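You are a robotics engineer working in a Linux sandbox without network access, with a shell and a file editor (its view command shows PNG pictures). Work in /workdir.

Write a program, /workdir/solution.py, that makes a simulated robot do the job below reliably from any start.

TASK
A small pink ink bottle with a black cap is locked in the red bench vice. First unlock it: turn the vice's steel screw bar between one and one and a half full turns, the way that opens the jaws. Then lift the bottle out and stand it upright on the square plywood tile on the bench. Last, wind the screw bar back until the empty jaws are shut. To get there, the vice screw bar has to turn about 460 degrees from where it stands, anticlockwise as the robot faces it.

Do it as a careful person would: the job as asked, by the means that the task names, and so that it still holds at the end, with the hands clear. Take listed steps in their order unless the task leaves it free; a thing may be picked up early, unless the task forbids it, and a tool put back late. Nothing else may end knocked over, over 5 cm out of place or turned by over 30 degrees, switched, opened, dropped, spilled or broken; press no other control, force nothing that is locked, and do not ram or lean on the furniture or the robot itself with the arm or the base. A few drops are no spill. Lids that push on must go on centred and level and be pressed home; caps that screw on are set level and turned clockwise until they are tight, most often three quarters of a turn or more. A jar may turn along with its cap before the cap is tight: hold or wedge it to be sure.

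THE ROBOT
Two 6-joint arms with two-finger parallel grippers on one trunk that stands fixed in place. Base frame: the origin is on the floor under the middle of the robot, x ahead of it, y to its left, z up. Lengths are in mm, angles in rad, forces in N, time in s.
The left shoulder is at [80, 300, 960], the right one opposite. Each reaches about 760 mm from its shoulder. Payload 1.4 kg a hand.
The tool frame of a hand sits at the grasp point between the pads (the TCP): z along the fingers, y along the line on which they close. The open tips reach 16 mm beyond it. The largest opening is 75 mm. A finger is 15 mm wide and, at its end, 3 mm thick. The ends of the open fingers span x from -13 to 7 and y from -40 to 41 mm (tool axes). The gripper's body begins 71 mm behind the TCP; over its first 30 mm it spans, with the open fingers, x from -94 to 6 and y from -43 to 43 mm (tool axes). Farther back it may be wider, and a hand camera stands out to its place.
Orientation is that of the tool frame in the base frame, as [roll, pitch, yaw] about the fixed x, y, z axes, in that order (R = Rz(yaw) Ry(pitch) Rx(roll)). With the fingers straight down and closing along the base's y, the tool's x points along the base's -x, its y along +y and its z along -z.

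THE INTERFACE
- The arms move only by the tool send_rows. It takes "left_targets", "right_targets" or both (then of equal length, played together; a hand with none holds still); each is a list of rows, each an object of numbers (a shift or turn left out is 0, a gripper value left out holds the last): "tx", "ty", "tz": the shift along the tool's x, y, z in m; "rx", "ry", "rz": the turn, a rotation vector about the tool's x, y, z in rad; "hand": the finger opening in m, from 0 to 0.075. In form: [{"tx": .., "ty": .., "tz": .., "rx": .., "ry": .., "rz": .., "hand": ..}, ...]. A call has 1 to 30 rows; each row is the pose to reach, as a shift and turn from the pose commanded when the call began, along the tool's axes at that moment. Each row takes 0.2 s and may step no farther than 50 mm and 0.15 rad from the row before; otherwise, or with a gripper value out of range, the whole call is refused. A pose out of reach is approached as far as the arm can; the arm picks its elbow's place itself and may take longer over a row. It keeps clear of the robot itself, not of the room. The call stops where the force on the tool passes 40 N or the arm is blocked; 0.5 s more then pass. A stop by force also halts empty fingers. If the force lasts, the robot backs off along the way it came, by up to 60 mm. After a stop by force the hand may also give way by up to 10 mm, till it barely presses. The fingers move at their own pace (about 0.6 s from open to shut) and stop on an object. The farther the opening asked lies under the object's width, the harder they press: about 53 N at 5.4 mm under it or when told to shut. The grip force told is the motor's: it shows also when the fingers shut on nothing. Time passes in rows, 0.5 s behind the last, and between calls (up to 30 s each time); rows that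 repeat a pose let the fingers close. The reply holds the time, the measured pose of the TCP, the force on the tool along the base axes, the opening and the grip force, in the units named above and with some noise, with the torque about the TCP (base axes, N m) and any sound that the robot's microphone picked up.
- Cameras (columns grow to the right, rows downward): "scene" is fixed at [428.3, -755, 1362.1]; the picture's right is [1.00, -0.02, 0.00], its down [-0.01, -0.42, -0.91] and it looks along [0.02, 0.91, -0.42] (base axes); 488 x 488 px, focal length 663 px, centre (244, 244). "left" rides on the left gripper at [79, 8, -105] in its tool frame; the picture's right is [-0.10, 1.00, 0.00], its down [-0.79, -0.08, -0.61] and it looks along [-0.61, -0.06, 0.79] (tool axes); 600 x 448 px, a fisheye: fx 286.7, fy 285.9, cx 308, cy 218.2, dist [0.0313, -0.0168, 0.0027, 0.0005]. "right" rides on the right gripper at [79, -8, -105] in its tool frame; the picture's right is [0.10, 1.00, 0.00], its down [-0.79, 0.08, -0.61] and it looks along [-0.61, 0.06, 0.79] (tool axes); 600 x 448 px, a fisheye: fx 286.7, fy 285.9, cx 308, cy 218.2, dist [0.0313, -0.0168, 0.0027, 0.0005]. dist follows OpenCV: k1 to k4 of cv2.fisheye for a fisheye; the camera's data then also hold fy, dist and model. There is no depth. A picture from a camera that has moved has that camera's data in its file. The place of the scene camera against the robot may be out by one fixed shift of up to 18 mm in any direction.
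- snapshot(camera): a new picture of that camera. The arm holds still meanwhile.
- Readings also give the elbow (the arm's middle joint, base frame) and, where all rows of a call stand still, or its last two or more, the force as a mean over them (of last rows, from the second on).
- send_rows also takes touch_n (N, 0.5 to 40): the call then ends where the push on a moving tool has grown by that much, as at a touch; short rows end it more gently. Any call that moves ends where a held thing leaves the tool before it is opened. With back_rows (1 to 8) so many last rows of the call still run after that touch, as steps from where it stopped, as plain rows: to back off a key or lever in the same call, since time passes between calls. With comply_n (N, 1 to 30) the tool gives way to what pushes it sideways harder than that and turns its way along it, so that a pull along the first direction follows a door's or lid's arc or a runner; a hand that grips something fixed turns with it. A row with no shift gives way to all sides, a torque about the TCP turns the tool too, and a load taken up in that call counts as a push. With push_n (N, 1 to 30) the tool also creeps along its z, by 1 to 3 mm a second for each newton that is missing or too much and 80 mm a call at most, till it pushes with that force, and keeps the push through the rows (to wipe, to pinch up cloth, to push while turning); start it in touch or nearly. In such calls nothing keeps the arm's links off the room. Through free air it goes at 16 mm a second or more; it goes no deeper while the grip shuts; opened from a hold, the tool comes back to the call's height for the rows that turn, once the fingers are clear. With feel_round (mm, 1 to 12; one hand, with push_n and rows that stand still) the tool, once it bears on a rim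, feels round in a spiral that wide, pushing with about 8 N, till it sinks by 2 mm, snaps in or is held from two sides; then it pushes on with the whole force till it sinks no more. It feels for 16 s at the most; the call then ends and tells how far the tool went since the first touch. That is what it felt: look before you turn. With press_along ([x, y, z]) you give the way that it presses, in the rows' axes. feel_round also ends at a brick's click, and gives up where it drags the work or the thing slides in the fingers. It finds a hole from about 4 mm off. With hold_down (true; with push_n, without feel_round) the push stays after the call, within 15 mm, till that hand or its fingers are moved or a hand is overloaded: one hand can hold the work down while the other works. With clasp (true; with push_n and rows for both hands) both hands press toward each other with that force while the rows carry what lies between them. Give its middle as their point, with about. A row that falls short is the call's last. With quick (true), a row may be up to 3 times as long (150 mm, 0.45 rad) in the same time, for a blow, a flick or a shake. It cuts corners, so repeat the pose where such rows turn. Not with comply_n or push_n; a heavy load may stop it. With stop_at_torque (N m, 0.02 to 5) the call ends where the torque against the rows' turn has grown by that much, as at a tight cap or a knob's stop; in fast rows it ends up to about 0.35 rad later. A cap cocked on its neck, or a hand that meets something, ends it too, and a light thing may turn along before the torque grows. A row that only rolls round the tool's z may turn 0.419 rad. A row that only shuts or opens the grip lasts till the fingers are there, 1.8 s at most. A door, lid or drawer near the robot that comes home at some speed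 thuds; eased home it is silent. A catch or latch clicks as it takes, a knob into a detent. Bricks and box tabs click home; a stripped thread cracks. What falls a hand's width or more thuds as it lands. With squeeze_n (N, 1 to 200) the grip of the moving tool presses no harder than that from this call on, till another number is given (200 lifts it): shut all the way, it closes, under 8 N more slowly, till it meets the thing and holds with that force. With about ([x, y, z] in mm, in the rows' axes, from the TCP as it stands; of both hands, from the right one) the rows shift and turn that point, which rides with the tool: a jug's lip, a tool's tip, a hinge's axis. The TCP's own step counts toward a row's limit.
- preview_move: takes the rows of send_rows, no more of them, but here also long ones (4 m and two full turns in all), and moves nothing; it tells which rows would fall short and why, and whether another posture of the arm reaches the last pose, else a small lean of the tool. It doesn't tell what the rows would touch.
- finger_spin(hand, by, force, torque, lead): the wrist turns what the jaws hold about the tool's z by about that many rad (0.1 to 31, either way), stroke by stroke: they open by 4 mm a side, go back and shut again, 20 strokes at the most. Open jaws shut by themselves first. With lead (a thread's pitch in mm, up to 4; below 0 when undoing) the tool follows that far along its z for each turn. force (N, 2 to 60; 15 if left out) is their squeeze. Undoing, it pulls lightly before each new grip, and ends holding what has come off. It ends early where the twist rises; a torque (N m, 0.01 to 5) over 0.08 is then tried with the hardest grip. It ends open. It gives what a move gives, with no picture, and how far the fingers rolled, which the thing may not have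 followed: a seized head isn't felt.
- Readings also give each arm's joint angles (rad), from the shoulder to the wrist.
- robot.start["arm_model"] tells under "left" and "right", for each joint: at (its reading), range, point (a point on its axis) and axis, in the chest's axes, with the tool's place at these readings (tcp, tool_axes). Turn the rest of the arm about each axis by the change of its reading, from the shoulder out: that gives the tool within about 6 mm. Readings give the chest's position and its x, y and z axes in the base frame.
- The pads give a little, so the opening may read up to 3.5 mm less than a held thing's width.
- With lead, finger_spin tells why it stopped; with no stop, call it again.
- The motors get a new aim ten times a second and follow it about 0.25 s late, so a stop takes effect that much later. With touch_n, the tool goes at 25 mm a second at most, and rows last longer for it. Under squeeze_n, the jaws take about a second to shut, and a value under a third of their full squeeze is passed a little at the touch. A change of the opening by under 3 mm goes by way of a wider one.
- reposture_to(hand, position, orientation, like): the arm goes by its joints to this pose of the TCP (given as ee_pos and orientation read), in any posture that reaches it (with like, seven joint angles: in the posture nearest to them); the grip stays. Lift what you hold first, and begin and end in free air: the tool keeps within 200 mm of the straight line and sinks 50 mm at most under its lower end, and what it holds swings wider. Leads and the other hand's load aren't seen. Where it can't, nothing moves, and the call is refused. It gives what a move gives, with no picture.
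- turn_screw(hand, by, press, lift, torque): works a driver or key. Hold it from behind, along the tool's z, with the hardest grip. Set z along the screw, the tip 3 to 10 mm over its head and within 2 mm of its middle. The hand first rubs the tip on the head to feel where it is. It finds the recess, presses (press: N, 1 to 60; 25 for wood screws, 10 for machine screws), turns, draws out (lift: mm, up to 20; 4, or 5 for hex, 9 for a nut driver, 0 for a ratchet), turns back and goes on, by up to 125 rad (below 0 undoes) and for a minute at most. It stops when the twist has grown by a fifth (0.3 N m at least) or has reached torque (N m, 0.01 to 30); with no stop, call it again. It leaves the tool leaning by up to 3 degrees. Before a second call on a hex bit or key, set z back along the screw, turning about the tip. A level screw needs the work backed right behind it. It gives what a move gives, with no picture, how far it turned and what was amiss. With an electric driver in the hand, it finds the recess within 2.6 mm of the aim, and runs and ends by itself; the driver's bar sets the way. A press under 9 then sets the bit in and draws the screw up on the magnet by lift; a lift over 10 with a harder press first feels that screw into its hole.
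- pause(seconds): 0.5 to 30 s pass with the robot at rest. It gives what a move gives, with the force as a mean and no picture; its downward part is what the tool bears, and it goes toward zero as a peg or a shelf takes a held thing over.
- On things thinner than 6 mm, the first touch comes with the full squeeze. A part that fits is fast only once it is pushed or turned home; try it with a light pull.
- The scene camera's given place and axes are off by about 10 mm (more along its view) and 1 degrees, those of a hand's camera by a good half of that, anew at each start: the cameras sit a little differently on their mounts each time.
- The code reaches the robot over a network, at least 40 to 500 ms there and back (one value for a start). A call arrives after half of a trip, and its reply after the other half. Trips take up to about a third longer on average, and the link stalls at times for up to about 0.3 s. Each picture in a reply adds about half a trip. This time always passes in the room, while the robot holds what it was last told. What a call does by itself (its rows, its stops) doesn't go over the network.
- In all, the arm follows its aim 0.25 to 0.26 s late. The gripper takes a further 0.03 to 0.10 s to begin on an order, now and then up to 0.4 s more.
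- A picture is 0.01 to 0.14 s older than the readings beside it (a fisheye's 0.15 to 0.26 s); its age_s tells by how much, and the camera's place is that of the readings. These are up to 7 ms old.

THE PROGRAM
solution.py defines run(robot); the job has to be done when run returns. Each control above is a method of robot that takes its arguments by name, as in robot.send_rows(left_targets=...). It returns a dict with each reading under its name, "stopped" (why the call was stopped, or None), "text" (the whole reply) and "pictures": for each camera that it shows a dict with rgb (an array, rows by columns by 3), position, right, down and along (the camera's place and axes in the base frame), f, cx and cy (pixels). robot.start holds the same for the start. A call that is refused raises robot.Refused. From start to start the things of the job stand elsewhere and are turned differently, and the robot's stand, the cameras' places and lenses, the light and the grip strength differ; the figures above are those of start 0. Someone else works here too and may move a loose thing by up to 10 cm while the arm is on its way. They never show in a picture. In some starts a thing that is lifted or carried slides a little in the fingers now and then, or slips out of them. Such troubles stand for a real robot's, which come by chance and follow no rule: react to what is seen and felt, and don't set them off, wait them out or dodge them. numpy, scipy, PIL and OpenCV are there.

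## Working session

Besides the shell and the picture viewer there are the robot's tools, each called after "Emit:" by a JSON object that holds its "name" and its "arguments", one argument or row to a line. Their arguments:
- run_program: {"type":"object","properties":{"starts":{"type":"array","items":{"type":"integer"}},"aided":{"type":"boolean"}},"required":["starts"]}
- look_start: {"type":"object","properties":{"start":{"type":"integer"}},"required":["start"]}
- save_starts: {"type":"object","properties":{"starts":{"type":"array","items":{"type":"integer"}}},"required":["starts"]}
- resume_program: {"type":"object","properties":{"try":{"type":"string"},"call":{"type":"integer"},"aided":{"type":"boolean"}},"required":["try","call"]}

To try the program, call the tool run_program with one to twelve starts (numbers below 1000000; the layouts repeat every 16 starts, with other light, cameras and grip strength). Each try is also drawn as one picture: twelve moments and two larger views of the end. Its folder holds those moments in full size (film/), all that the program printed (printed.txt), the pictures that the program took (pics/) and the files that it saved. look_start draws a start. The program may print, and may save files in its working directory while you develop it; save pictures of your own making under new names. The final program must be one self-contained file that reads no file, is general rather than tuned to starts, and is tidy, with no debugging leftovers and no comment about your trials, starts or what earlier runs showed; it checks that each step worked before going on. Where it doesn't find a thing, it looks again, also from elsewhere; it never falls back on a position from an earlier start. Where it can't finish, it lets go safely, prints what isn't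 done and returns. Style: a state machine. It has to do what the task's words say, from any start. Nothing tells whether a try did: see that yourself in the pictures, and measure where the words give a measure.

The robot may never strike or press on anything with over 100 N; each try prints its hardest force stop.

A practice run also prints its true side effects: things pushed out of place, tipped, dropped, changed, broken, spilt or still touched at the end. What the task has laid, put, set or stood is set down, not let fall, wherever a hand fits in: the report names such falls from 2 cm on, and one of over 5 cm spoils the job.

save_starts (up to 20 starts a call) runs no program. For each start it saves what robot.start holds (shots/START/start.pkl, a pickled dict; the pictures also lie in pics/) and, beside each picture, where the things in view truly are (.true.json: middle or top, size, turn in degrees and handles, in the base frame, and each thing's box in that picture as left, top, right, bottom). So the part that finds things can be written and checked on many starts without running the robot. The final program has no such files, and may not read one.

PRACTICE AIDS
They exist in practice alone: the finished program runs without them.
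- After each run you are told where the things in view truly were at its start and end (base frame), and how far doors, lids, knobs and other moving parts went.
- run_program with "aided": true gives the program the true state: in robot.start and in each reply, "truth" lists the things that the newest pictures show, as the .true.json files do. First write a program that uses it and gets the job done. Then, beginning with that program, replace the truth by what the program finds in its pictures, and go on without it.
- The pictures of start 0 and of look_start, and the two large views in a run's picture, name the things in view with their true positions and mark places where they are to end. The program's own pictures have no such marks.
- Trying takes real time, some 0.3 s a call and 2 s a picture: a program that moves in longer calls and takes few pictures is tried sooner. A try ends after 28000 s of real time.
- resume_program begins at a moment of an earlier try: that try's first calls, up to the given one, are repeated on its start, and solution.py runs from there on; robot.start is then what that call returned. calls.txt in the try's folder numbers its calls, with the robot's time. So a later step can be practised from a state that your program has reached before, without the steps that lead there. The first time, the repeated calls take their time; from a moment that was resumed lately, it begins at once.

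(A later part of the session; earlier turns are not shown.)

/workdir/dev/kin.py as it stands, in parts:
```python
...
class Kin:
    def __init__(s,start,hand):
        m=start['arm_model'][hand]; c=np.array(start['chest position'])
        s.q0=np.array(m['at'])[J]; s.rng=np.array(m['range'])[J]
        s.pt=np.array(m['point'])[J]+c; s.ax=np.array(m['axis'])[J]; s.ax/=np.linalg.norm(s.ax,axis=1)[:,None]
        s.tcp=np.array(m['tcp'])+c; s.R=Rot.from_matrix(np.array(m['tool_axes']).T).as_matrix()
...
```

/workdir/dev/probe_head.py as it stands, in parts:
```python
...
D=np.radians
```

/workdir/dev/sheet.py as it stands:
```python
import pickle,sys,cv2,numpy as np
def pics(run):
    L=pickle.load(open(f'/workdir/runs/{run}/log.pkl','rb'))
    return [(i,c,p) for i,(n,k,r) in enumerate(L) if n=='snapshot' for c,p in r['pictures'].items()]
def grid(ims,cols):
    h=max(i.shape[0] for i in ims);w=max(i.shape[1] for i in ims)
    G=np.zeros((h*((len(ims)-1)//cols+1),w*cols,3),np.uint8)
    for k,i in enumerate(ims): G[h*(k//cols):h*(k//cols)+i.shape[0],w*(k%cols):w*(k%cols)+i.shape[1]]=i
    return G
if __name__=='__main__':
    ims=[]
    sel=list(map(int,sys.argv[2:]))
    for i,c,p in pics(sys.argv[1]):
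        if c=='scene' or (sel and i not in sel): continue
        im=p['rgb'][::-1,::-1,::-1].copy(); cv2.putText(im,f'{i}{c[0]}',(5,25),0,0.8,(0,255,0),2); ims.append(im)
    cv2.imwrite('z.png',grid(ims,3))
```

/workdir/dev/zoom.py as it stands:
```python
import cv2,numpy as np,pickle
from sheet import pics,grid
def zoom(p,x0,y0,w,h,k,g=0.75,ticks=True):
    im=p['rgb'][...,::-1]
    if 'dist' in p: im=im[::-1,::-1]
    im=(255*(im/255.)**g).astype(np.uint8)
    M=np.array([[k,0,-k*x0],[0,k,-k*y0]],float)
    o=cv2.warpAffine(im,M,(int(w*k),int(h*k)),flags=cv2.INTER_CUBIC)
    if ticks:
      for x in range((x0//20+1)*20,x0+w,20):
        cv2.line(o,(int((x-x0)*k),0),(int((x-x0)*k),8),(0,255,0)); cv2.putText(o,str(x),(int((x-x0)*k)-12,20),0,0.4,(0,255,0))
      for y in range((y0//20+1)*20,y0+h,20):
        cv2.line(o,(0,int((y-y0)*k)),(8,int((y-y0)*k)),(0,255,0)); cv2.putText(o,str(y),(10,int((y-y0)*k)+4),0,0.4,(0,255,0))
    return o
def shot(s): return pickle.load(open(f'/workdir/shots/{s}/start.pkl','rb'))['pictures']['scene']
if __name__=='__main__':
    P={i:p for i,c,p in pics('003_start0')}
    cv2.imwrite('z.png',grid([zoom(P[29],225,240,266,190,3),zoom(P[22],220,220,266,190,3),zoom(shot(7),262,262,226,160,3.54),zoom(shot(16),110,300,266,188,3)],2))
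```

View /workdir/dev/z.png

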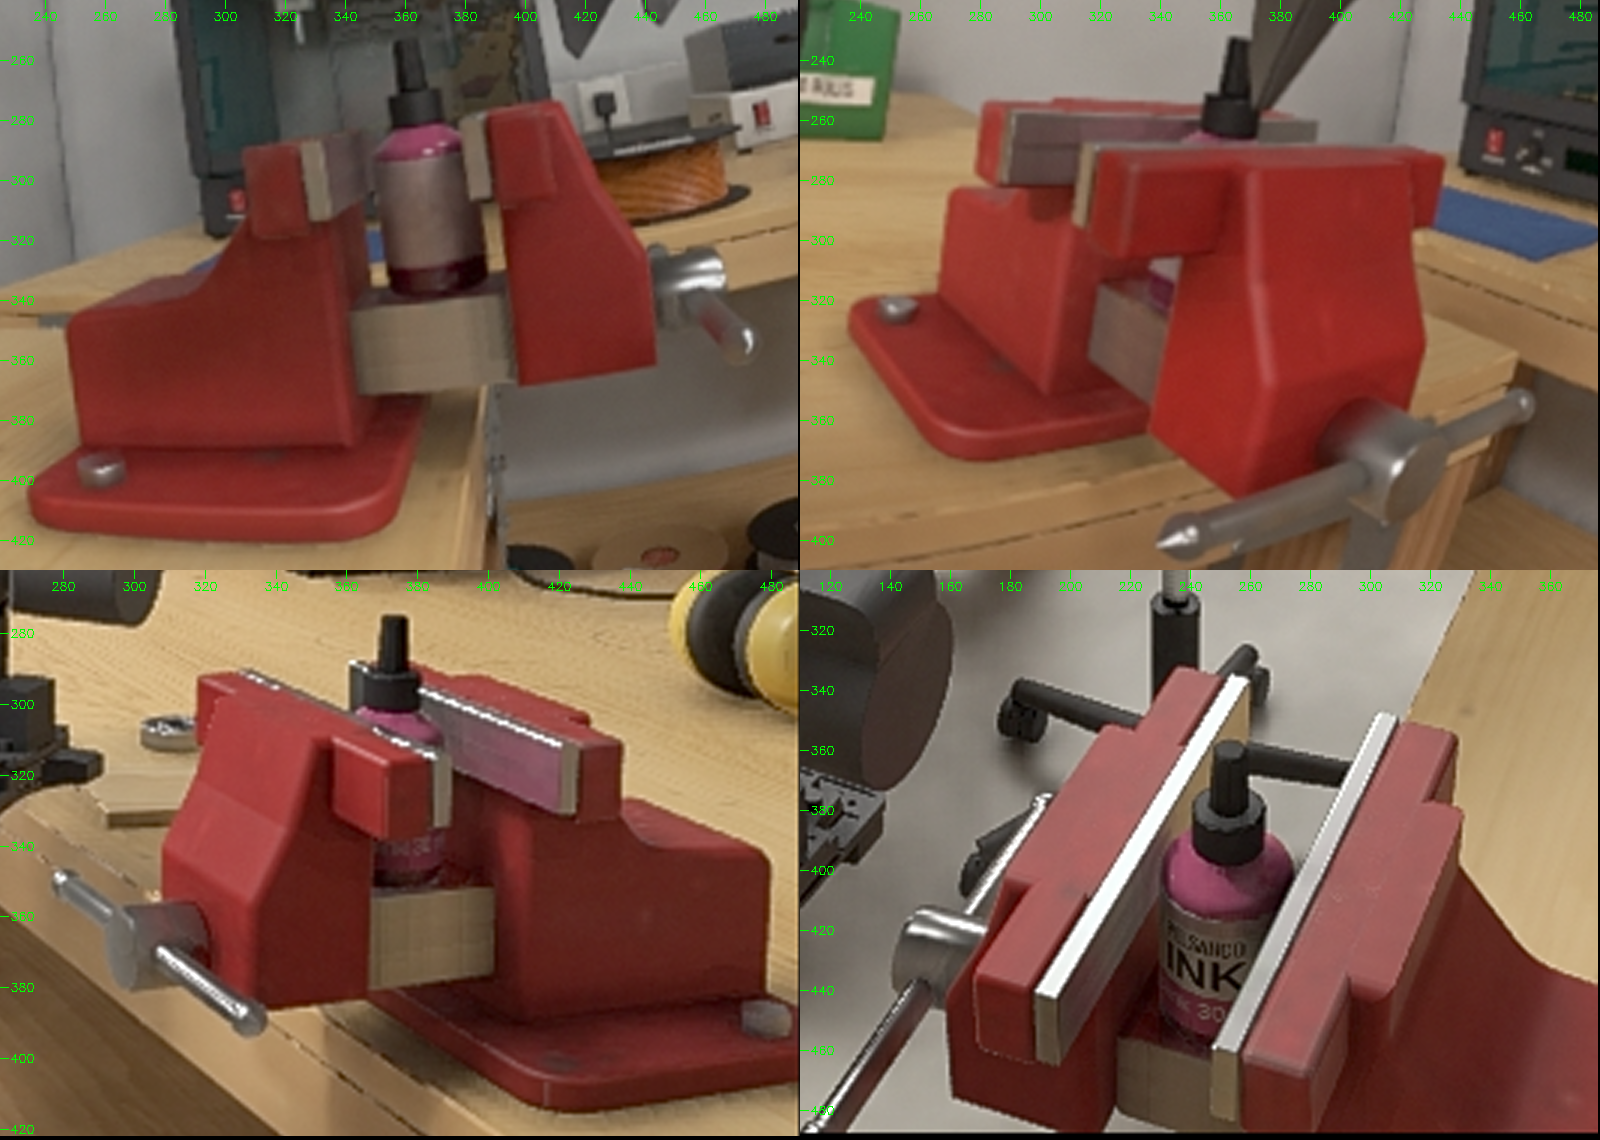

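```bash
cd /workdir/dev; cat > vm.py <<'E'
import numpy as np, cv2
from scipy.spatial import ConvexHull
from scipy.spatial.transform import Rotation as Rot
from scipy.ndimage import map_coordinates
def rotvec(v): return Rot.from_rotvec(v).as_matrix()
def frame(R,t):
    T=np.eye(4);T[:3,:3]=R;T[:3,3]=t;return T
def apply(T,P): return np.asarray(P,float)@T[:3,:3].T+T[:3,3]
inv=np.linalg.inv
class View:
    def __init__(s,p):
        s.rgb=p['rgb'].astype(np.float32); s.f=np.array([p['f'],p.get('fy',p['f'])]); s.c=np.array([p['cx'],p['cy']])-0.5
        s.k=p.get('dist'); s.T=frame(Rot.from_matrix(np.array([p['right'],p['down'],p['along']]).T).as_matrix(),p['position'])
        s.sm=cv2.GaussianBlur(s.rgb,(0,0),0.7); L=np.log(s.sm+10)
        s.red=np.clip(((L[...,0]-L[...,1])-0.8*np.abs(L[...,1]-L[...,2])-0.1)/0.5,0,1)
        s.dark=np.clip((np.log(85)-L.max(2))/0.5,0,1)
    def bend(s,t): return t*(1+s.k[0]*t**2+s.k[1]*t**4+s.k[2]*t**6+s.k[3]*t**8)
    def project(s,X):
        if s.k is None: return s.c+s.f*X[...,:2]/X[...,2:]
        r=np.hypot(X[...,0],X[...,1])+1e-9
        return s.c+s.f*X[...,:2]*(s.bend(np.arctan2(r,X[...,2]))/r)[...,None]
    def rays(s,uv):
        m=(uv-s.c)/s.f; d=np.hypot(m[...,0],m[...,1])+1e-9
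        if s.k is None: t=np.arctan(d)
        else:
            t=d.copy()
            for _ in range(6): t+=d-s.bend(t)
        return np.concatenate([m*(np.sin(t)/d)[...,None],np.cos(t)[...,None]],-1)
    def at(s,im,uv): return cv2.remap(im,uv[...,0].astype(np.float32),uv[...,1].astype(np.float32),cv2.INTER_LINEAR,borderMode=cv2.BORDER_REPLICATE)
RED,STEEL,BLACK,PINK=1,2,3,4
P0=dict(pt=6,pw0=96,top=120,jw=62.5,jb=22,jw0=94,fw=35,fu1=105,fh1=60,fu2=65,fh2=68,fu3=45,fh3=88,fu4=32,
 mw=31,mh0=28,mu1=55.5,mh1=68,mu2=40,mh2=95,mu3=31,sw=20,sh0=30,bu0=-5,bu1=115,bw=70,bh=12,br=20,hr=13,hl=32,
 body=112,neck=124,ring=136,rr=11,dr0=6,dr1=5,ptop=120,pw=62.5,f0=6,m0=6)
def prism(prof,w): return np.array([[u,v,h] for v in(-w,w) for u,h in prof],float)
def box(u0,u1,h0,h1,w): return prism([(u0,h0),(u1,h0),(u1,h1),(u0,h1)],w)
def cone(a,b,ra,rb,n=16):
    a=np.array(a,float);b=np.array(b,float);z=(b-a)/np.linalg.norm(b-a);x=np.cross(z,[0.6,0.5,0.3]);x/=np.linalg.norm(x);y=np.cross(z,x)
    t=np.arange(n)*2*np.pi/n;c=np.outer(np.cos(t),x)+np.outer(np.sin(t),y)
    return np.vstack([a+ra*c,b+rb*c])
def solids(P,gap=39,ang=0,bottle=True):
    p=type('p',(),P);g=np.array([-gap,0,0]);m=np.array([-1,1,1])
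    t=np.radians([0,22.5,45,67.5,90])
    base=[(cu+p.br*np.cos(a+k*np.pi/2),cv+p.br*np.sin(a+k*np.pi/2)) for k,(cu,cv) in enumerate([(p.bu1-p.br,p.bw-p.br),(p.bu0+p.br,p.bw-p.br),(p.bu0+p.br,p.br-p.bw),(p.bu1-p.br,p.br-p.bw)]) for a in t]
    d=np.array([0,np.cos(ang),np.sin(ang)]);c=np.array([-73.5-gap,0,46])
    S=[(np.array([[u,v,h] for h in(0,p.bh) for u,v in base]),RED),
       (prism([(p.f0,p.bh),(p.fu1,p.bh),(p.fu1,p.fh1),(p.fu2,p.fh2),(p.f0,p.fh2)],p.fw),RED),
       (prism([(p.f0,p.fh2),(p.fu2,p.fh2),(p.fu3,p.fh3),(p.f0,p.fh3)],p.fw),RED),
       (prism([(p.f0,p.fh3),(p.fu3,p.fh3),(p.fu4,p.top),(p.f0,p.top)],p.fw),RED),
       (box(p.pt,p.jb,p.jw0,p.top,p.jw),RED),(box(0,p.pt,p.pw0,p.ptop,p.pw),STEEL),
       (box(p.pt,p.jb,p.jw0,p.top,p.jw)*m+g,RED),(box(0,p.pt,p.pw0,p.ptop,p.pw)*m+g,STEEL),
       (prism([(p.m0,p.mh0),(p.mu1,p.mh0),(p.mu1,p.mh1),(p.mu2,p.mh2),(p.m0,p.mh2)],p.mw)*m+g,RED),
       (prism([(p.m0,p.mh2),(p.mu2,p.mh2),(p.mu3,p.top),(p.m0,p.top)],p.mw)*m+g,RED),
       (box(-gap-p.m0,p.f0,p.sh0,62,p.sw),STEEL),
       (cone([-gap-p.mu1,0,46],[-gap-55.5-p.hl,0,46],p.hr,p.hr),STEEL),
       (cone(c-75*d,c+75*d,5,5,12),STEEL)]
    if bottle:
        b=lambda h:[-19.5,0,h]
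        S+=[(cone(b(62),b(p.body),19,19),PINK),(cone(b(p.body),b(p.neck),19,12),PINK),(cone(b(p.neck),b(p.ring),p.rr,p.rr),BLACK),(cone(b(p.ring),b(157),p.dr0,p.dr1),BLACK)]
    return S
def edge_samples(S,step=4):
    I=[];Jx=[];T=[];o=0
    for V,_ in S:
        n=len(V)//2
        for i in range(n):
            for a,b in((i,(i+1)%n),(n+i,n+(i+1)%n),(i,n+i)):
                k=int(np.linalg.norm(V[a]-V[b])/step)+1
                I+=[o+a]*k;Jx+=[o+b]*k;T+=list((np.arange(k)+.5)/k)
        o+=len(V)
    return np.array(I),np.array(Jx),np.array(T)[:,None]
def planes(S): return [(np.unique(ConvexHull(V).equations.round(6),axis=0),l) for V,l in S]
def cast(PL,o,D):
    best=np.full(len(D),np.inf);lab=np.zeros(len(D),int)
    for E,l in PL:
        den=D@E[:,:3].T;t=-(E[:,:3]@o+E[:,3])/np.where(np.abs(den)<1e-12,1e-12,den)
        t0=np.where(den<0,t,-np.inf).max(1);t1=np.where(den>=0,t,np.inf).min(1)
        h=(t0<t1)&(t0>0)&(t0<best);best[h]=t0[h];lab[h]=l
    return best,lab
def matches(v,T,S,reach,step=4):
    """T: camera in vice frame"""
    I,Jx,t=edge_samples(S,step);V=np.vstack([s[0] for s in S]);X=V[I]*(1-t)+V[Jx]*t;dX=V[Jx]-V[I];dX/=np.linalg.norm(dX,axis=1)[:,None]
    Ti=inv(T);PL=planes(S);o=T[:3,3]
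    Xc=apply(Ti,X);uv=v.project(Xc);tg=v.project(apply(Ti,X+dX*0.5))-uv;n=np.c_[-tg[:,1],tg[:,0]];n/=np.linalg.norm(n,axis=1)[:,None]+1e-12
    dist=np.linalg.norm(X-o,axis=1);d,_=cast(PL,o,(X-o)/dist[:,None]);H,W=v.red.shape
    ok=(d>dist-0.5)&(uv[:,0]>4)&(uv[:,0]<W-5)&(uv[:,1]>4)&(uv[:,1]<H-5)&(Xc[:,2]>0.52*dist)
    idx=np.nonzero(ok)[0];uv=uv[idx];n=n[idx]
    lab=np.array([cast(PL,o,v.rays(uv+k*n)@T[:3,:3].T)[1] for k in(-2.5,-.15,.15,2.5)]).T
    out=[]
    for cls,im in((RED,v.red),(BLACK,v.dark)):
        m=lab==cls;sg=(m[:,:2].all(1)&~m[:,2:].any(1))*1.-(m[:,2:].all(1)&~m[:,:2].any(1))
        k=(sg!=0)
        if cls==RED: k&=~(lab==PINK).any(1)
        if not k.any(): continue
        u=uv[k];nn=n[k]*sg[k,None];s=np.arange(-reach-4,reach+4.01,0.5)
        pts=u[:,None]+s[None,:,None]*nn[:,None]
        pr=v.at(im.astype(np.float32),pts);col=v.at(v.sm,pts)
        ker=np.r_[np.ones(6),0,-np.ones(6)]/6
        st=cv2.filter2D(pr,-1,ker[None],borderType=cv2.BORDER_REPLICATE)
        st[:,:8]=0;st[:,-8:]=0
        b=(st*np.exp(-0.5*(s/reach)**2)).argmax(1);r=np.arange(len(b))
        dc=col[r,np.clip(b-5,0,len(s)-1)]-col[r,np.clip(b+5,0,len(s)-1)]
        g=-np.gradient((col*dc[:,None]).sum(2),axis=1);g=np.maximum(g,0)*(np.abs(np.arange(len(s))[None]-b[:,None])<=4)
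        g=np.maximum(g-0.5*g.max(1,keepdims=True),0)+1e-9
        off=(g*s).sum(1)/g.sum(1);good=st[r,b]>0.3
        if cls==RED and v.k is not None: good&=col[r,np.clip(b+6,0,len(s)-1)].max(1)>55
        out.append((idx[k][good],(u+off[:,None]*nn)[good],nn[good]))
    ii=np.concatenate([o[0] for o in out])
    return (I[ii],Jx[ii],t[ii]),X[ii],np.vstack([o[1] for o in out]),np.vstack([o[2] for o in out])
CEN=np.array([-20,0,70.])
def nudge(T,x): 
    R=rotvec(x[3:6]);return frame(R,CEN-R@CEN+x[:3])@T
def fit(v,T,S,reaches=(30,20,12,8,5,3,3)):
    from scipy.optimize import least_squares
    T0=T
    for reach in reaches:
        _,X,uv,n=matches(v,T,S,reach)
        def res(x):
            Tn=nudge(T,x);e=((v.project(apply(inv(Tn),X))-uv)*n).sum(1)/(reach/4)
            return np.r_[np.sign(e)*np.sqrt(np.log1p(e*e)),(Tn[:3,3]-T0[:3,3])/15,Rot.from_matrix(Tn[:3,:3]@T0[:3,:3].T).as_rotvec()/(0.05 if v.k else 0.02)]
        r=least_squares(res,np.zeros(6),x_scale=[1,1,1,.01,.01,.01]);T=nudge(T,r.x)
    e=((v.project(apply(inv(T),X))-uv)*n).sum(1)
    return T,len(e),np.median(np.abs(e))
def draw(v,T,S,size=600):
    _,X,uv,n=matches(v,T,S,3,2);p=v.project(apply(inv(T),X));c=(p.max(0)+p.min(0))/2;k=size/(np.ptp(p,axis=0).max()+30)
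    if v.k: k=-k
    im=cv2.warpAffine((255*(v.rgb[...,::-1]/255)**.75).astype(np.uint8),np.array([[k,0,size/2-k*c[0]],[0,k,size/2-k*c[1]]]),(size,size),flags=cv2.INTER_CUBIC)
    for q in p: cv2.circle(im,tuple(np.round((q-c)*k+size/2).astype(int)),1,(0,255,0),-1)
    return im
E
cat > calib.py <<'E'
from vm import *
from sheet import pics,grid
import pickle,json
from scipy.optimize import least_squares
def truth(s):
    th={}
    for c in ['scene','left','right']:
        for t in json.load(open(f'/workdir/shots/{s%16}/pics/000_{c}.true.json'))['things']: th.setdefault(t['name'],t)
    b=th['settled ink bottle'];R=rotvec([0,0,np.radians(b['yaw'])])
    return frame(R,np.array([*b['centre'][:2],900])+R@[19.5,0,0]),th
if __name__=='__main__':
  views=[]
  for s in [0,1,4,5,7,9,11,13,14,15,16,19]:
    v=View(pickle.load(open(f'../shots/{s}/start.pkl','rb'))['pictures']['scene']);views.append([f's{s}',v,inv(truth(s)[0])@v.T])
  for i,c,p in pics('003_start0'):
    if i in(5,8,13,16,18,20,22,24,27,29): v=View(p);views.append([f'h{i}',v,inv(truth(0)[0])@v.T])
  P=dict(P0);given=[w[2] for w in views]
  for w in views: w[2],n,e=fit(w[1],w[2],solids(P))
  keys=[k for k in P if k not in('mu1',)]
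  for reach in(6,4,3,3,2):
    M=[matches(v,T,solids(P),reach,3) for _,v,T in views]
    def res(x):
        Q=dict(P);Q.update({k:P[k]+d for k,d in zip(keys,x)});V=np.vstack([s[0] for s in solids(Q)]);out=[np.array([Q[k]-P0[k] for k in keys])/5]
        for j,((I,Jx,t),_,uv,n) in enumerate(M):
            v=views[j][1];T=nudge(views[j][2],x[len(keys)+6*j:]);e=((v.project(apply(inv(T),V[I]*(1-t)+V[Jx]*t))-uv)*n).sum(1)/(reach/4)
            out+=[np.sign(e)*np.sqrt(np.log1p(e*e)),(T[:3,3]-given[j][:3,3])/15]
        return np.concatenate(out)
    r=least_squares(res,np.zeros(len(keys)+6*len(views)),x_scale=[1]*len(keys)+[1,1,1,.01,.01,.01]*len(views),max_nfev=12)
    P.update({k:P[k]+d for k,d in zip(keys,r.x)})
    for j,w in enumerate(views): w[2]=nudge(w[2],r.x[len(keys)+6*j:])
  print({k:round(float(x),1) for k,x in P.items()});pickle.dump(P,open('P.pkl','wb'))
  for w,g in zip(views,given):
    T,n,e=fit(w[1],w[2],solids(P),(3,));print(w[0],n,round(e,2),(T[:3,3]-g[:3,3]).round(1),np.degrees(Rot.from_matrix(T[:3,:3]@g[:3,:3].T).as_rotvec()).round(1))
  cv2.imwrite('z.png',grid([draw(v,T,solids(P),520) for n,v,T in views if n in('s7','s16','h5','h13','h22','h29')],3))
E
time python3 calib.py
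```

```text
Traceback (most recent call last):
  File "/workdir/dev/calib.py", line 18, in <module>
    for w in views: w[2],n,e=fit(w[1],w[2],solids(P))
                             ~~~^^^^^^^^^^^^^^^^^^^^^
  File "/workdir/dev/vm.py", line 119, in fit
    r=least_squares(res,np.zeros(6),x_scale=[1,1,1,.01,.01,.01]);T=nudge(T,r.x)
  File "/workdir/dev/vm.py", line 118, in res
    return np.r_[np.sign(e)*np.sqrt(np.log1p(e*e)),(Tn[:3,3]-T0[:3,3])/15,Rot.from_matrix(Tn[:3,:3]@T0[:3,:3].T).as_rotvec()/(0.05 if v.k else 0.02)]
                                                                                                                                      ^^^
ValueError: The truth value of an array with more than one element is ambiguous. Use a.any() or a.all()

real	0m5.125s
user	0m4.713s
sys	0m0.408s
```

View /workdir/dev/z.png

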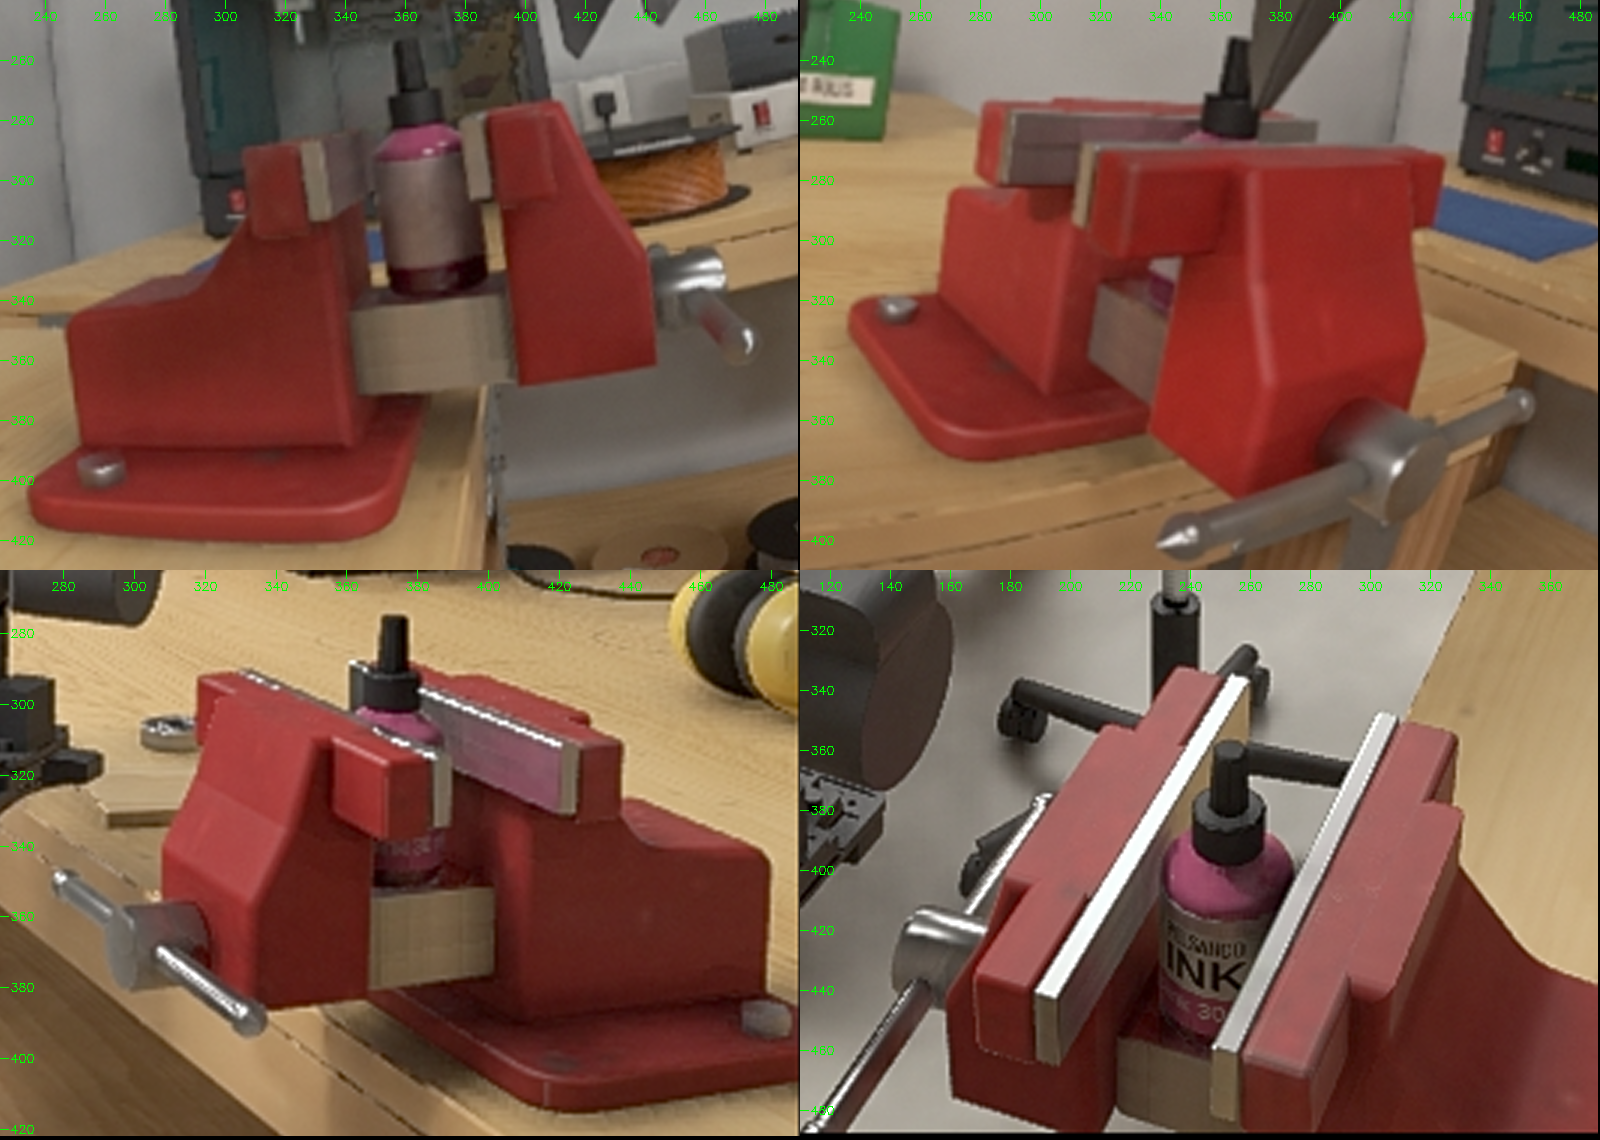

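```bash
cd /workdir/dev; sed -i 's/if v.k else/if v.k is not None else/; s/if v.k: k=-k/if v.k is not None: k=-k/' vm.py; time python3 calib.py
```

```text
{'pt': 8.3, 'pw0': 102.3, 'top': 124.7, 'jw': 70.9, 'jb': 25.2, 'jw0': 97.9, 'fw': 37.6, 'fu1': 116.9, 'fh1': 66.7, 'fu2': 61.5, 'fh2': 74.7, 'fu3': 37.4, 'fh3': 103.1, 'fu4': 37.5, 'mw': 35.7, 'mh0': 30.7, 'mu1': 55.5, 'mh1': 70.4, 'mu2': 41.0, 'mh2': 98.2, 'mu3': 34.3, 'sw': 21.1, 'sh0': 28.1, 'bu0': -6.6, 'bu1': 121.2, 'bw': 84.4, 'bh': 12.2, 'br': 18.1, 'hr': 14.4, 'hl': 31.7, 'body': 112.0, 'neck': 123.6, 'ring': 136.4, 'rr': 10.0, 'dr0': 6.0, 'dr1': 4.2, 'ptop': 124.4, 'pw': 71.6, 'f0': 10.7, 'm0': 7.9}
s0 327 0.72 [ -7.2 -10.6 -32.1] [1.6 0.6 0.8]
s1 320 0.19 [ 14.3  12.  -11.7] [0.6 0.3 0.9]
s4 412 0.24 [ -2.4 -21.  -15.7] [ 1.4 -0.5 -0.6]
s5 423 0.3 [14.1 24.6 12.6] [ 1.3 -0.2 -0.9]
s7 344 0.33 [  3.5 -19.   -3.7] [-0.6  0.4  0.3]
s9 426 0.27 [ 6.6 -5.9 -0.4] [ 0.2  0.5 -0.6]
s11 425 0.26 [-1.5 12.5 -9.9] [ 0.6 -0.2 -0.8]
s13 374 0.22 [-20.6  -4.7  -5.3] [0.4 0.4 0.3]
s14 426 0.31 [10.3 22.5  6. ] [ 0.4  0.6 -0.5]
s15 426 0.35 [ -4.1   2.4 -34.2] [ 1.1  0.9 -0.1]
s16 321 0.43 [17.7 -3.3 -4.9] [-0.1  0.1  0. ]
s19 428 0.24 [  4.8  -0.5 -13.9] [0.1 0.6 0.4]
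h5 270 0.25 [ 1.8  2.4 -3.5] [ 0.1  3.8 -2. ]
h8 182 0.41 [  4.6   2.5 -10.5] [ 0.9  4.  -1.4]
h13 246 0.25 [ 4.3  3.8 -9.8] [ 0.9  4.1 -1.6]
h16 225 0.35 [ 2.   2.3 -8.6] [ 0.8  3.8 -1.6]
h18 55 0.14 [-40.6  -0.8  18.6] [ 1.1  1.1 -1.1]
h20 156 0.21 [ 2.5 -0.3 -9.2] [-1.7  3.5 -1.8]
h22 328 0.26 [ 8.  -5.7 -8.3] [-2.   2.2 -1.5]
h24 284 0.3 [ 3.2  9.4 -7.5] [ 2.8  4.7 -0.9]
h27 389 0.23 [-7.9  1.5 -0.6] [ 2.  -0.9  1.2]
h29 282 0.23 [-4.1  0.   0.6] [ 2.3 -0.9  2. ]
real	0m42.563s
user	0m56.363s
sys	0m0.426s
```

View /workdir/dev/z.png

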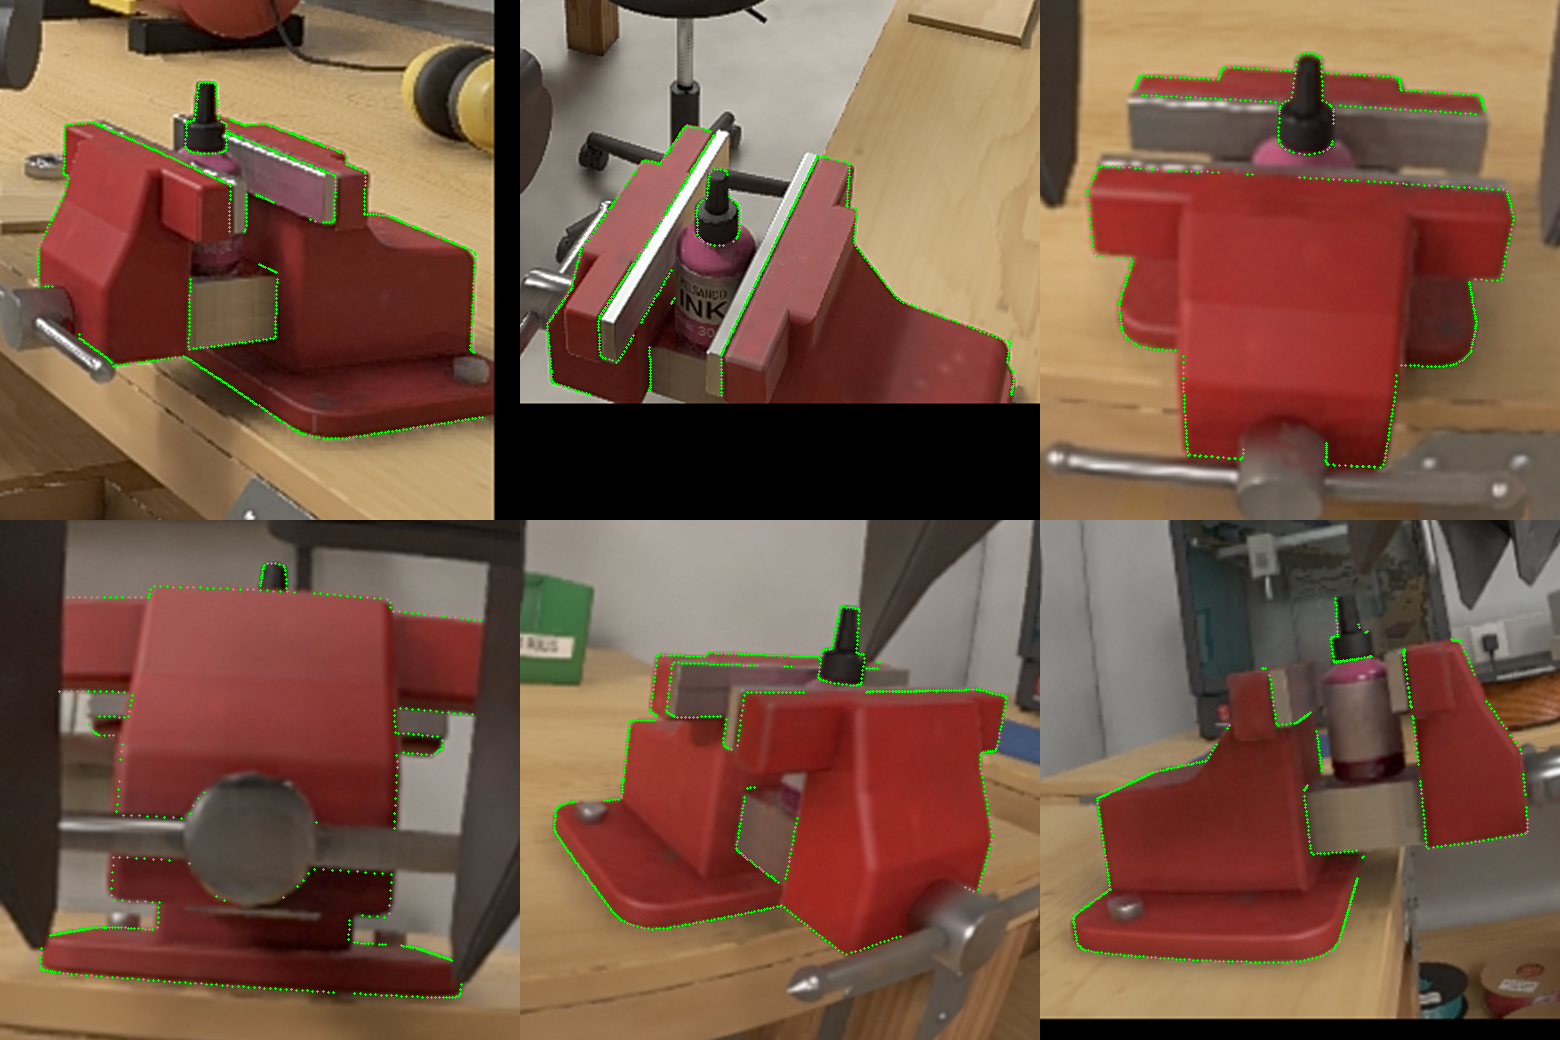

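```bash
cd /workdir/dev; python3 - <<'E'
from zoom import *
P={i:p for i,c,p in pics('003_start0')}
q=dict(P[16]); q['rgb']=np.mean([P[i]['rgb'] for i in (16,18)],0)
a=zoom(q,100,40,410,230,4,0.55)
b=zoom(P[8],200,80,200,185,3,0.5);c=zoom(P[10],260,200,70,61,9,0.5)
cv2.imwrite('z.png',np.vstack([a,np.hstack([b[:549],c,np.zeros((549,1640-600-630,3),np.uint8)])]))
E
```

```text
(no output)
```

View /workdir/dev/z.png

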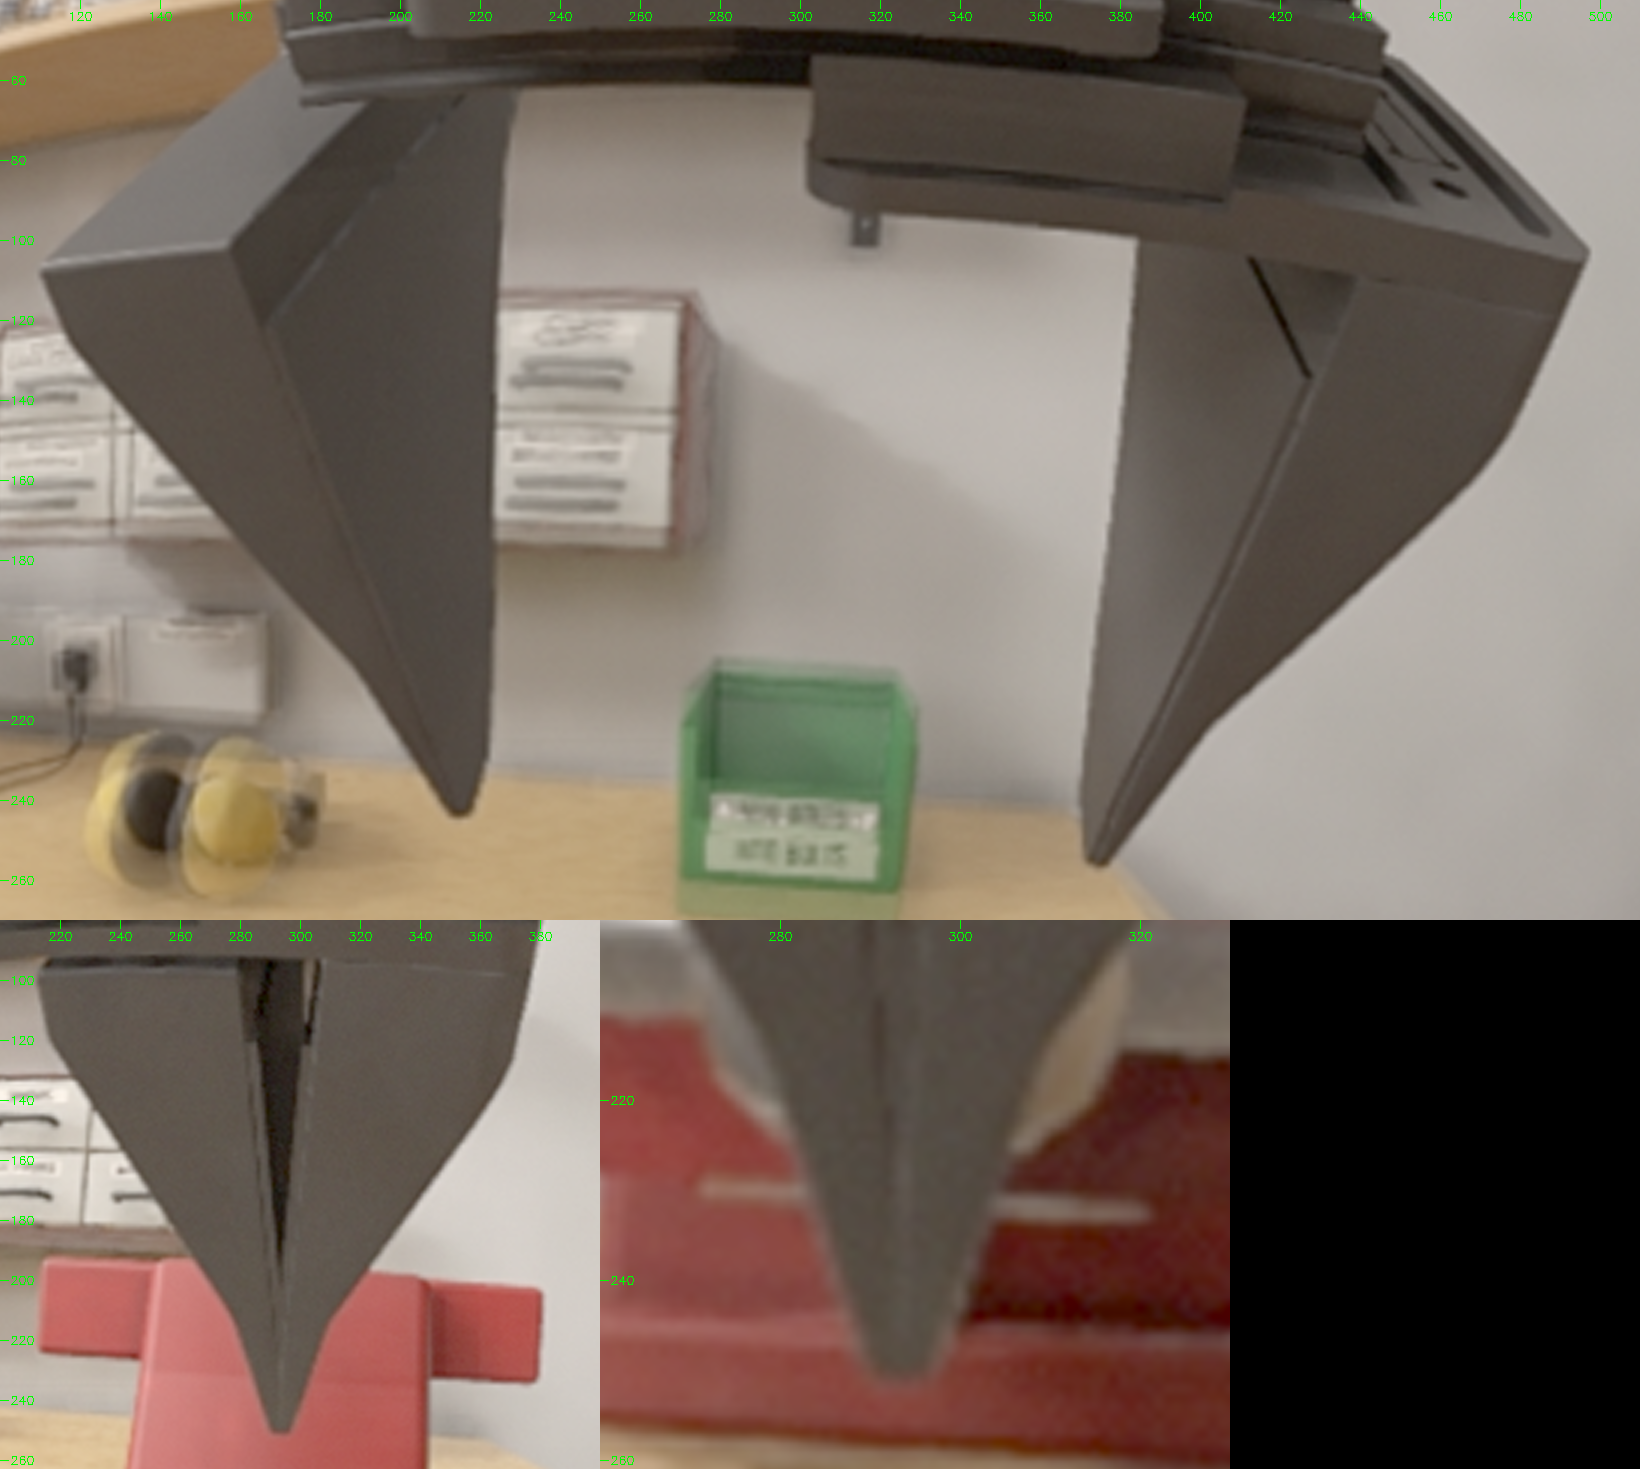

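```bash
cd /workdir/dev; cat > fing.py <<'E'
from vm import *
from sheet import pics,grid
import pickle,itertools
from scipy.optimize import least_squares
def tcpT(r,h): return frame(Rot.from_euler('xyz',r[h+'_orientation']).as_matrix(),r[h+'_ee_pos'])
d0=pickle.load(open('../shots/0/start.pkl','rb'));v0=View(d0['pictures']['right']);M0=inv(tcpT(d0,'right'))@v0.T
# hand-picked, upright coordinates: left finger open, right finger open
obs={'B':((221.5,229),(370,240)),'C':((217.5,243.7),(372,256)),'D':((212,243.5),(377,256.3)),'E':((188.5,206),(403,221)),'F':((124,133),(468,161)),'G':((116,122),(478,146)),'A':((224,130),(381,140))}
F=[]
for k in 'ABCDEFG':
    o=np.array([599,447])-np.array(obs[k])
    r=least_squares(lambda x:(v0.project(apply(inv(M0),[[x[0],37.5+x[1],x[2]],[x[0],-37.5-x[1]+x[3],x[2]]]))-o).ravel().tolist()+[x[3]*0.01],[0,0,0,0.])
    print(k,r.x.round(1),r.fun.round(1))
F=np.array([[-38,2.5,-17],[-8,0,16],[3,0,16],[3,2.3,16],[3.5,6,-8],[5,24,-42],[5,26.5,-48]],float)
def samples(F,gap,closed=False):
    X=[];Dx=[];Sg=[]
    for s in(1,-1):
        V=F.copy();V[:,1]=s*(gap/2+F[:,1])
        for i,k in enumerate([20,4,1,10,16,3]):
            if closed and i<2: continue
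            t=((np.arange(k)+.5)/k)[:,None]
            if i==2: t=np.full((4,1),0.5)
            X.append(V[i]*(1-t)+V[i+1]*t);Dx.append(np.tile(s*(V[i+1]-V[i])*.01,(len(t),1)))
    return np.vstack(X),np.vstack(Dx)
def mount(M,x): return frame(rotvec(x[3:6])@M[:3,:3],M[:3,3]+x[:3])
def normals(v,M,X,Dx):
    uv=v.project(apply(inv(M),X));tg=v.project(apply(inv(M),X+Dx))-uv;n=np.c_[tg[:,1],-tg[:,0]];return uv,n/np.linalg.norm(n,axis=1)[:,None]
def coarse(v,M,X,Dx):
    L=np.log(cv2.GaussianBlur(v.rgb.max(2),(0,0),1.2)+10);uv,n=normals(v,M,X,Dx)
    G=np.array(list(itertools.product(np.arange(-14,14.1,1),np.arange(-14,14.1,1),np.arange(-20,20.1,2))))
    U=v.project(apply(inv(M),X)[None]-G[:,None]);sc=np.clip(v.at(L,U+2*n)-v.at(L,U-2*n),-.05,.3).mean(1)
    return np.r_[M[:3,:3]@G[sc.argmax()],0,0,0]
def match(v,M,X,Dx,reach):
    uv,n=normals(v,M,X,Dx);s=np.arange(-reach-2,reach+2.01,.5);g=np.gradient(v.at(v.sm.max(2),uv[:,None]+s[None,:,None]*n[:,None]),axis=1)
    b=(g*(np.abs(s)<=reach)).argmax(1);pk=g[np.arange(len(b)),b];w=np.maximum(g-.5*pk[:,None],0)*(np.abs(np.arange(len(s))-b[:,None])<=4)+1e-9
    return uv+n*((w*s).sum(1)/w.sum(1))[:,None],n*(pk>1.5)[:,None]
V=[]
for s in range(20):
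    d=pickle.load(open(f'../shots/{s}/start.pkl','rb'))
    for h in('right','left'):
        v=View(d['pictures'][h]);V.append([v,inv(tcpT(d,h))@v.T,np.zeros(6)])
P={i:View(p) for i,c,p in pics('003_start0')};V[0][0]=P[16]
print('mounts',[(w[1][:3,3].round(0).tolist(),round(w[0].f[0])) for w in V[:8]])
for rnd,(use,reach) in enumerate([(1,12),(1,6),(1,3),(40,4),(40,3),(40,2)]):
    if rnd in(0,3):
        for w in V[:use]: w[2]=coarse(w[0],w[1],*samples(F,75))
    Ms=[match(v,mount(M,x),*samples(F,75),reach) for v,M,x in V[:use]]
    Mc=match(P[8],mount(V[0][1],V[0][2]),*samples(F,0,True),reach)
    def res(y):
        G=F+y[:21].reshape(7,3);X,_=samples(G,75);out=[y[:21]/5,(G[1:4,2]-16)*2,G[1:3,1]*1]
        for j,(uv,n) in enumerate(Ms):
            x=V[j][2]+y[21+6*j:27+6*j];Mi=inv(mount(V[j][1],x));e=((V[j][0].project(apply(Mi,X))-uv)*n).sum(1)
            if j==0: e=np.r_[e,((P[8].project(apply(Mi,samples(G,0,True)[0]))-Mc[0])*Mc[1]).sum(1)]
            e=e/(reach/5);out+=[np.sign(e)*np.sqrt(np.log1p(e*e)),x[:3]/4,x[3:]/0.006]
        return np.concatenate(out)
    r=least_squares(res,np.zeros(21+6*use),x_scale=[1]*21+[1,1,1,.01,.01,.01]*use,max_nfev=15)
    F=F+r.x[:21].reshape(7,3)
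    for j in range(use): V[j][2]=V[j][2]+r.x[21+6*j:27+6*j]
print(F.round(1).tolist())
A=np.array([np.r_[M[:3,:3].T@x[:3],np.degrees(M[:3,:3].T@x[3:])] for v,M,x in V]);print('cam axes mean',A.mean(0).round(2),'sd',A.std(0).round(2),'max',np.abs(A).max(0).round(1));print(V[0][2].round(3),V[1][2].round(3))
E=[]
for v,M,x in V:
    X,Dx=samples(F,75);uv,n=match(v,mount(M,x),X,Dx,2);e=((v.project(apply(inv(mount(M,x)),X))-uv)*n).sum(1);k=np.abs(n).sum(1)>0;E.append(round(float((k&(np.abs(e)<.6)).mean()),2))
print(E)
E
time python3 fing.py
```

```text
A [-44.8   3.2 -24.2  -0. ] [ 0.  -0.4 -0.   0.3 -0. ]
B [-9.2  2.  14.5 -0. ] [-0.   0.2  0.  -0.2 -0. ]
C [-3.4  4.1 20.6  0. ] [-0.  0.  0. -0.  0.]
D [-0.9  5.7 16.8 -0. ] [-0.   0.2  0.  -0.2 -0. ]
E [ -0.8  10.5 -12.5  -0. ] [-0.   0.3  0.  -0.3 -0. ]
F [ 14.8  14.2 -61.7  -0.1] [-0.3 -4.5 -0.7  4.1 -0. ]
G [ 14.3  15.7 -66.4  -0. ] [-0.3 -2.5 -0.5  2.3 -0. ]
mounts [([79.0, -7.0, -105.0], 287), ([79.0, 7.0, -105.0], 287), ([79.0, -9.0, -105.0], 287), ([79.0, 8.0, -105.0], 287), ([80.0, -8.0, -105.0], 287), ([79.0, 8.0, -105.0], 287), ([79.0, -6.0, -105.0], 287), ([80.0, 7.0, -105.0], 287)]
[[-31.0, -0.0, -17.9], [-3.7, -0.9, 14.5], [7.1, -0.7, 15.6], [8.7, 1.4, 15.6], [8.9, 6.3, -12.0], [9.3, 20.7, -47.4], [14.8, 17.8, -58.5]]
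cam axes mean [ 0.28 -2.39  3.    0.04 -0.04 -0.06] sd [3.29 3.27 6.45 0.35 0.28 0.33] max [ 9.5  9.  13.9  0.9  0.6  1.2]
[ 3.023e+00  4.600e-01  8.598e+00 -3.000e-03 -6.000e-03  2.000e-03] [ 5.044e+00  8.350e-01  2.066e+00 -6.000e-03  8.000e-03  3.000e-03]
[0.95, 0.68, 0.65, 0.86, 0.82, 0.73, 0.83, 0.82, 0.66, 0.91, 0.9, 0.82, 0.77, 0.89, 0.63, 0.9, 0.77, 0.82, 0.75, 0.68, 0.69, 0.79, 0.8, 0.78, 0.49, 0.75, 0.73, 0.73, 0.7, 0.68, 0.59, 0.96, 0.7, 0.81, 0.73, 0.93, 0.8, 0.82, 0.82, 0.82]
real	0m36.835s
user	0m45.889s
sys	0m1.191s
```

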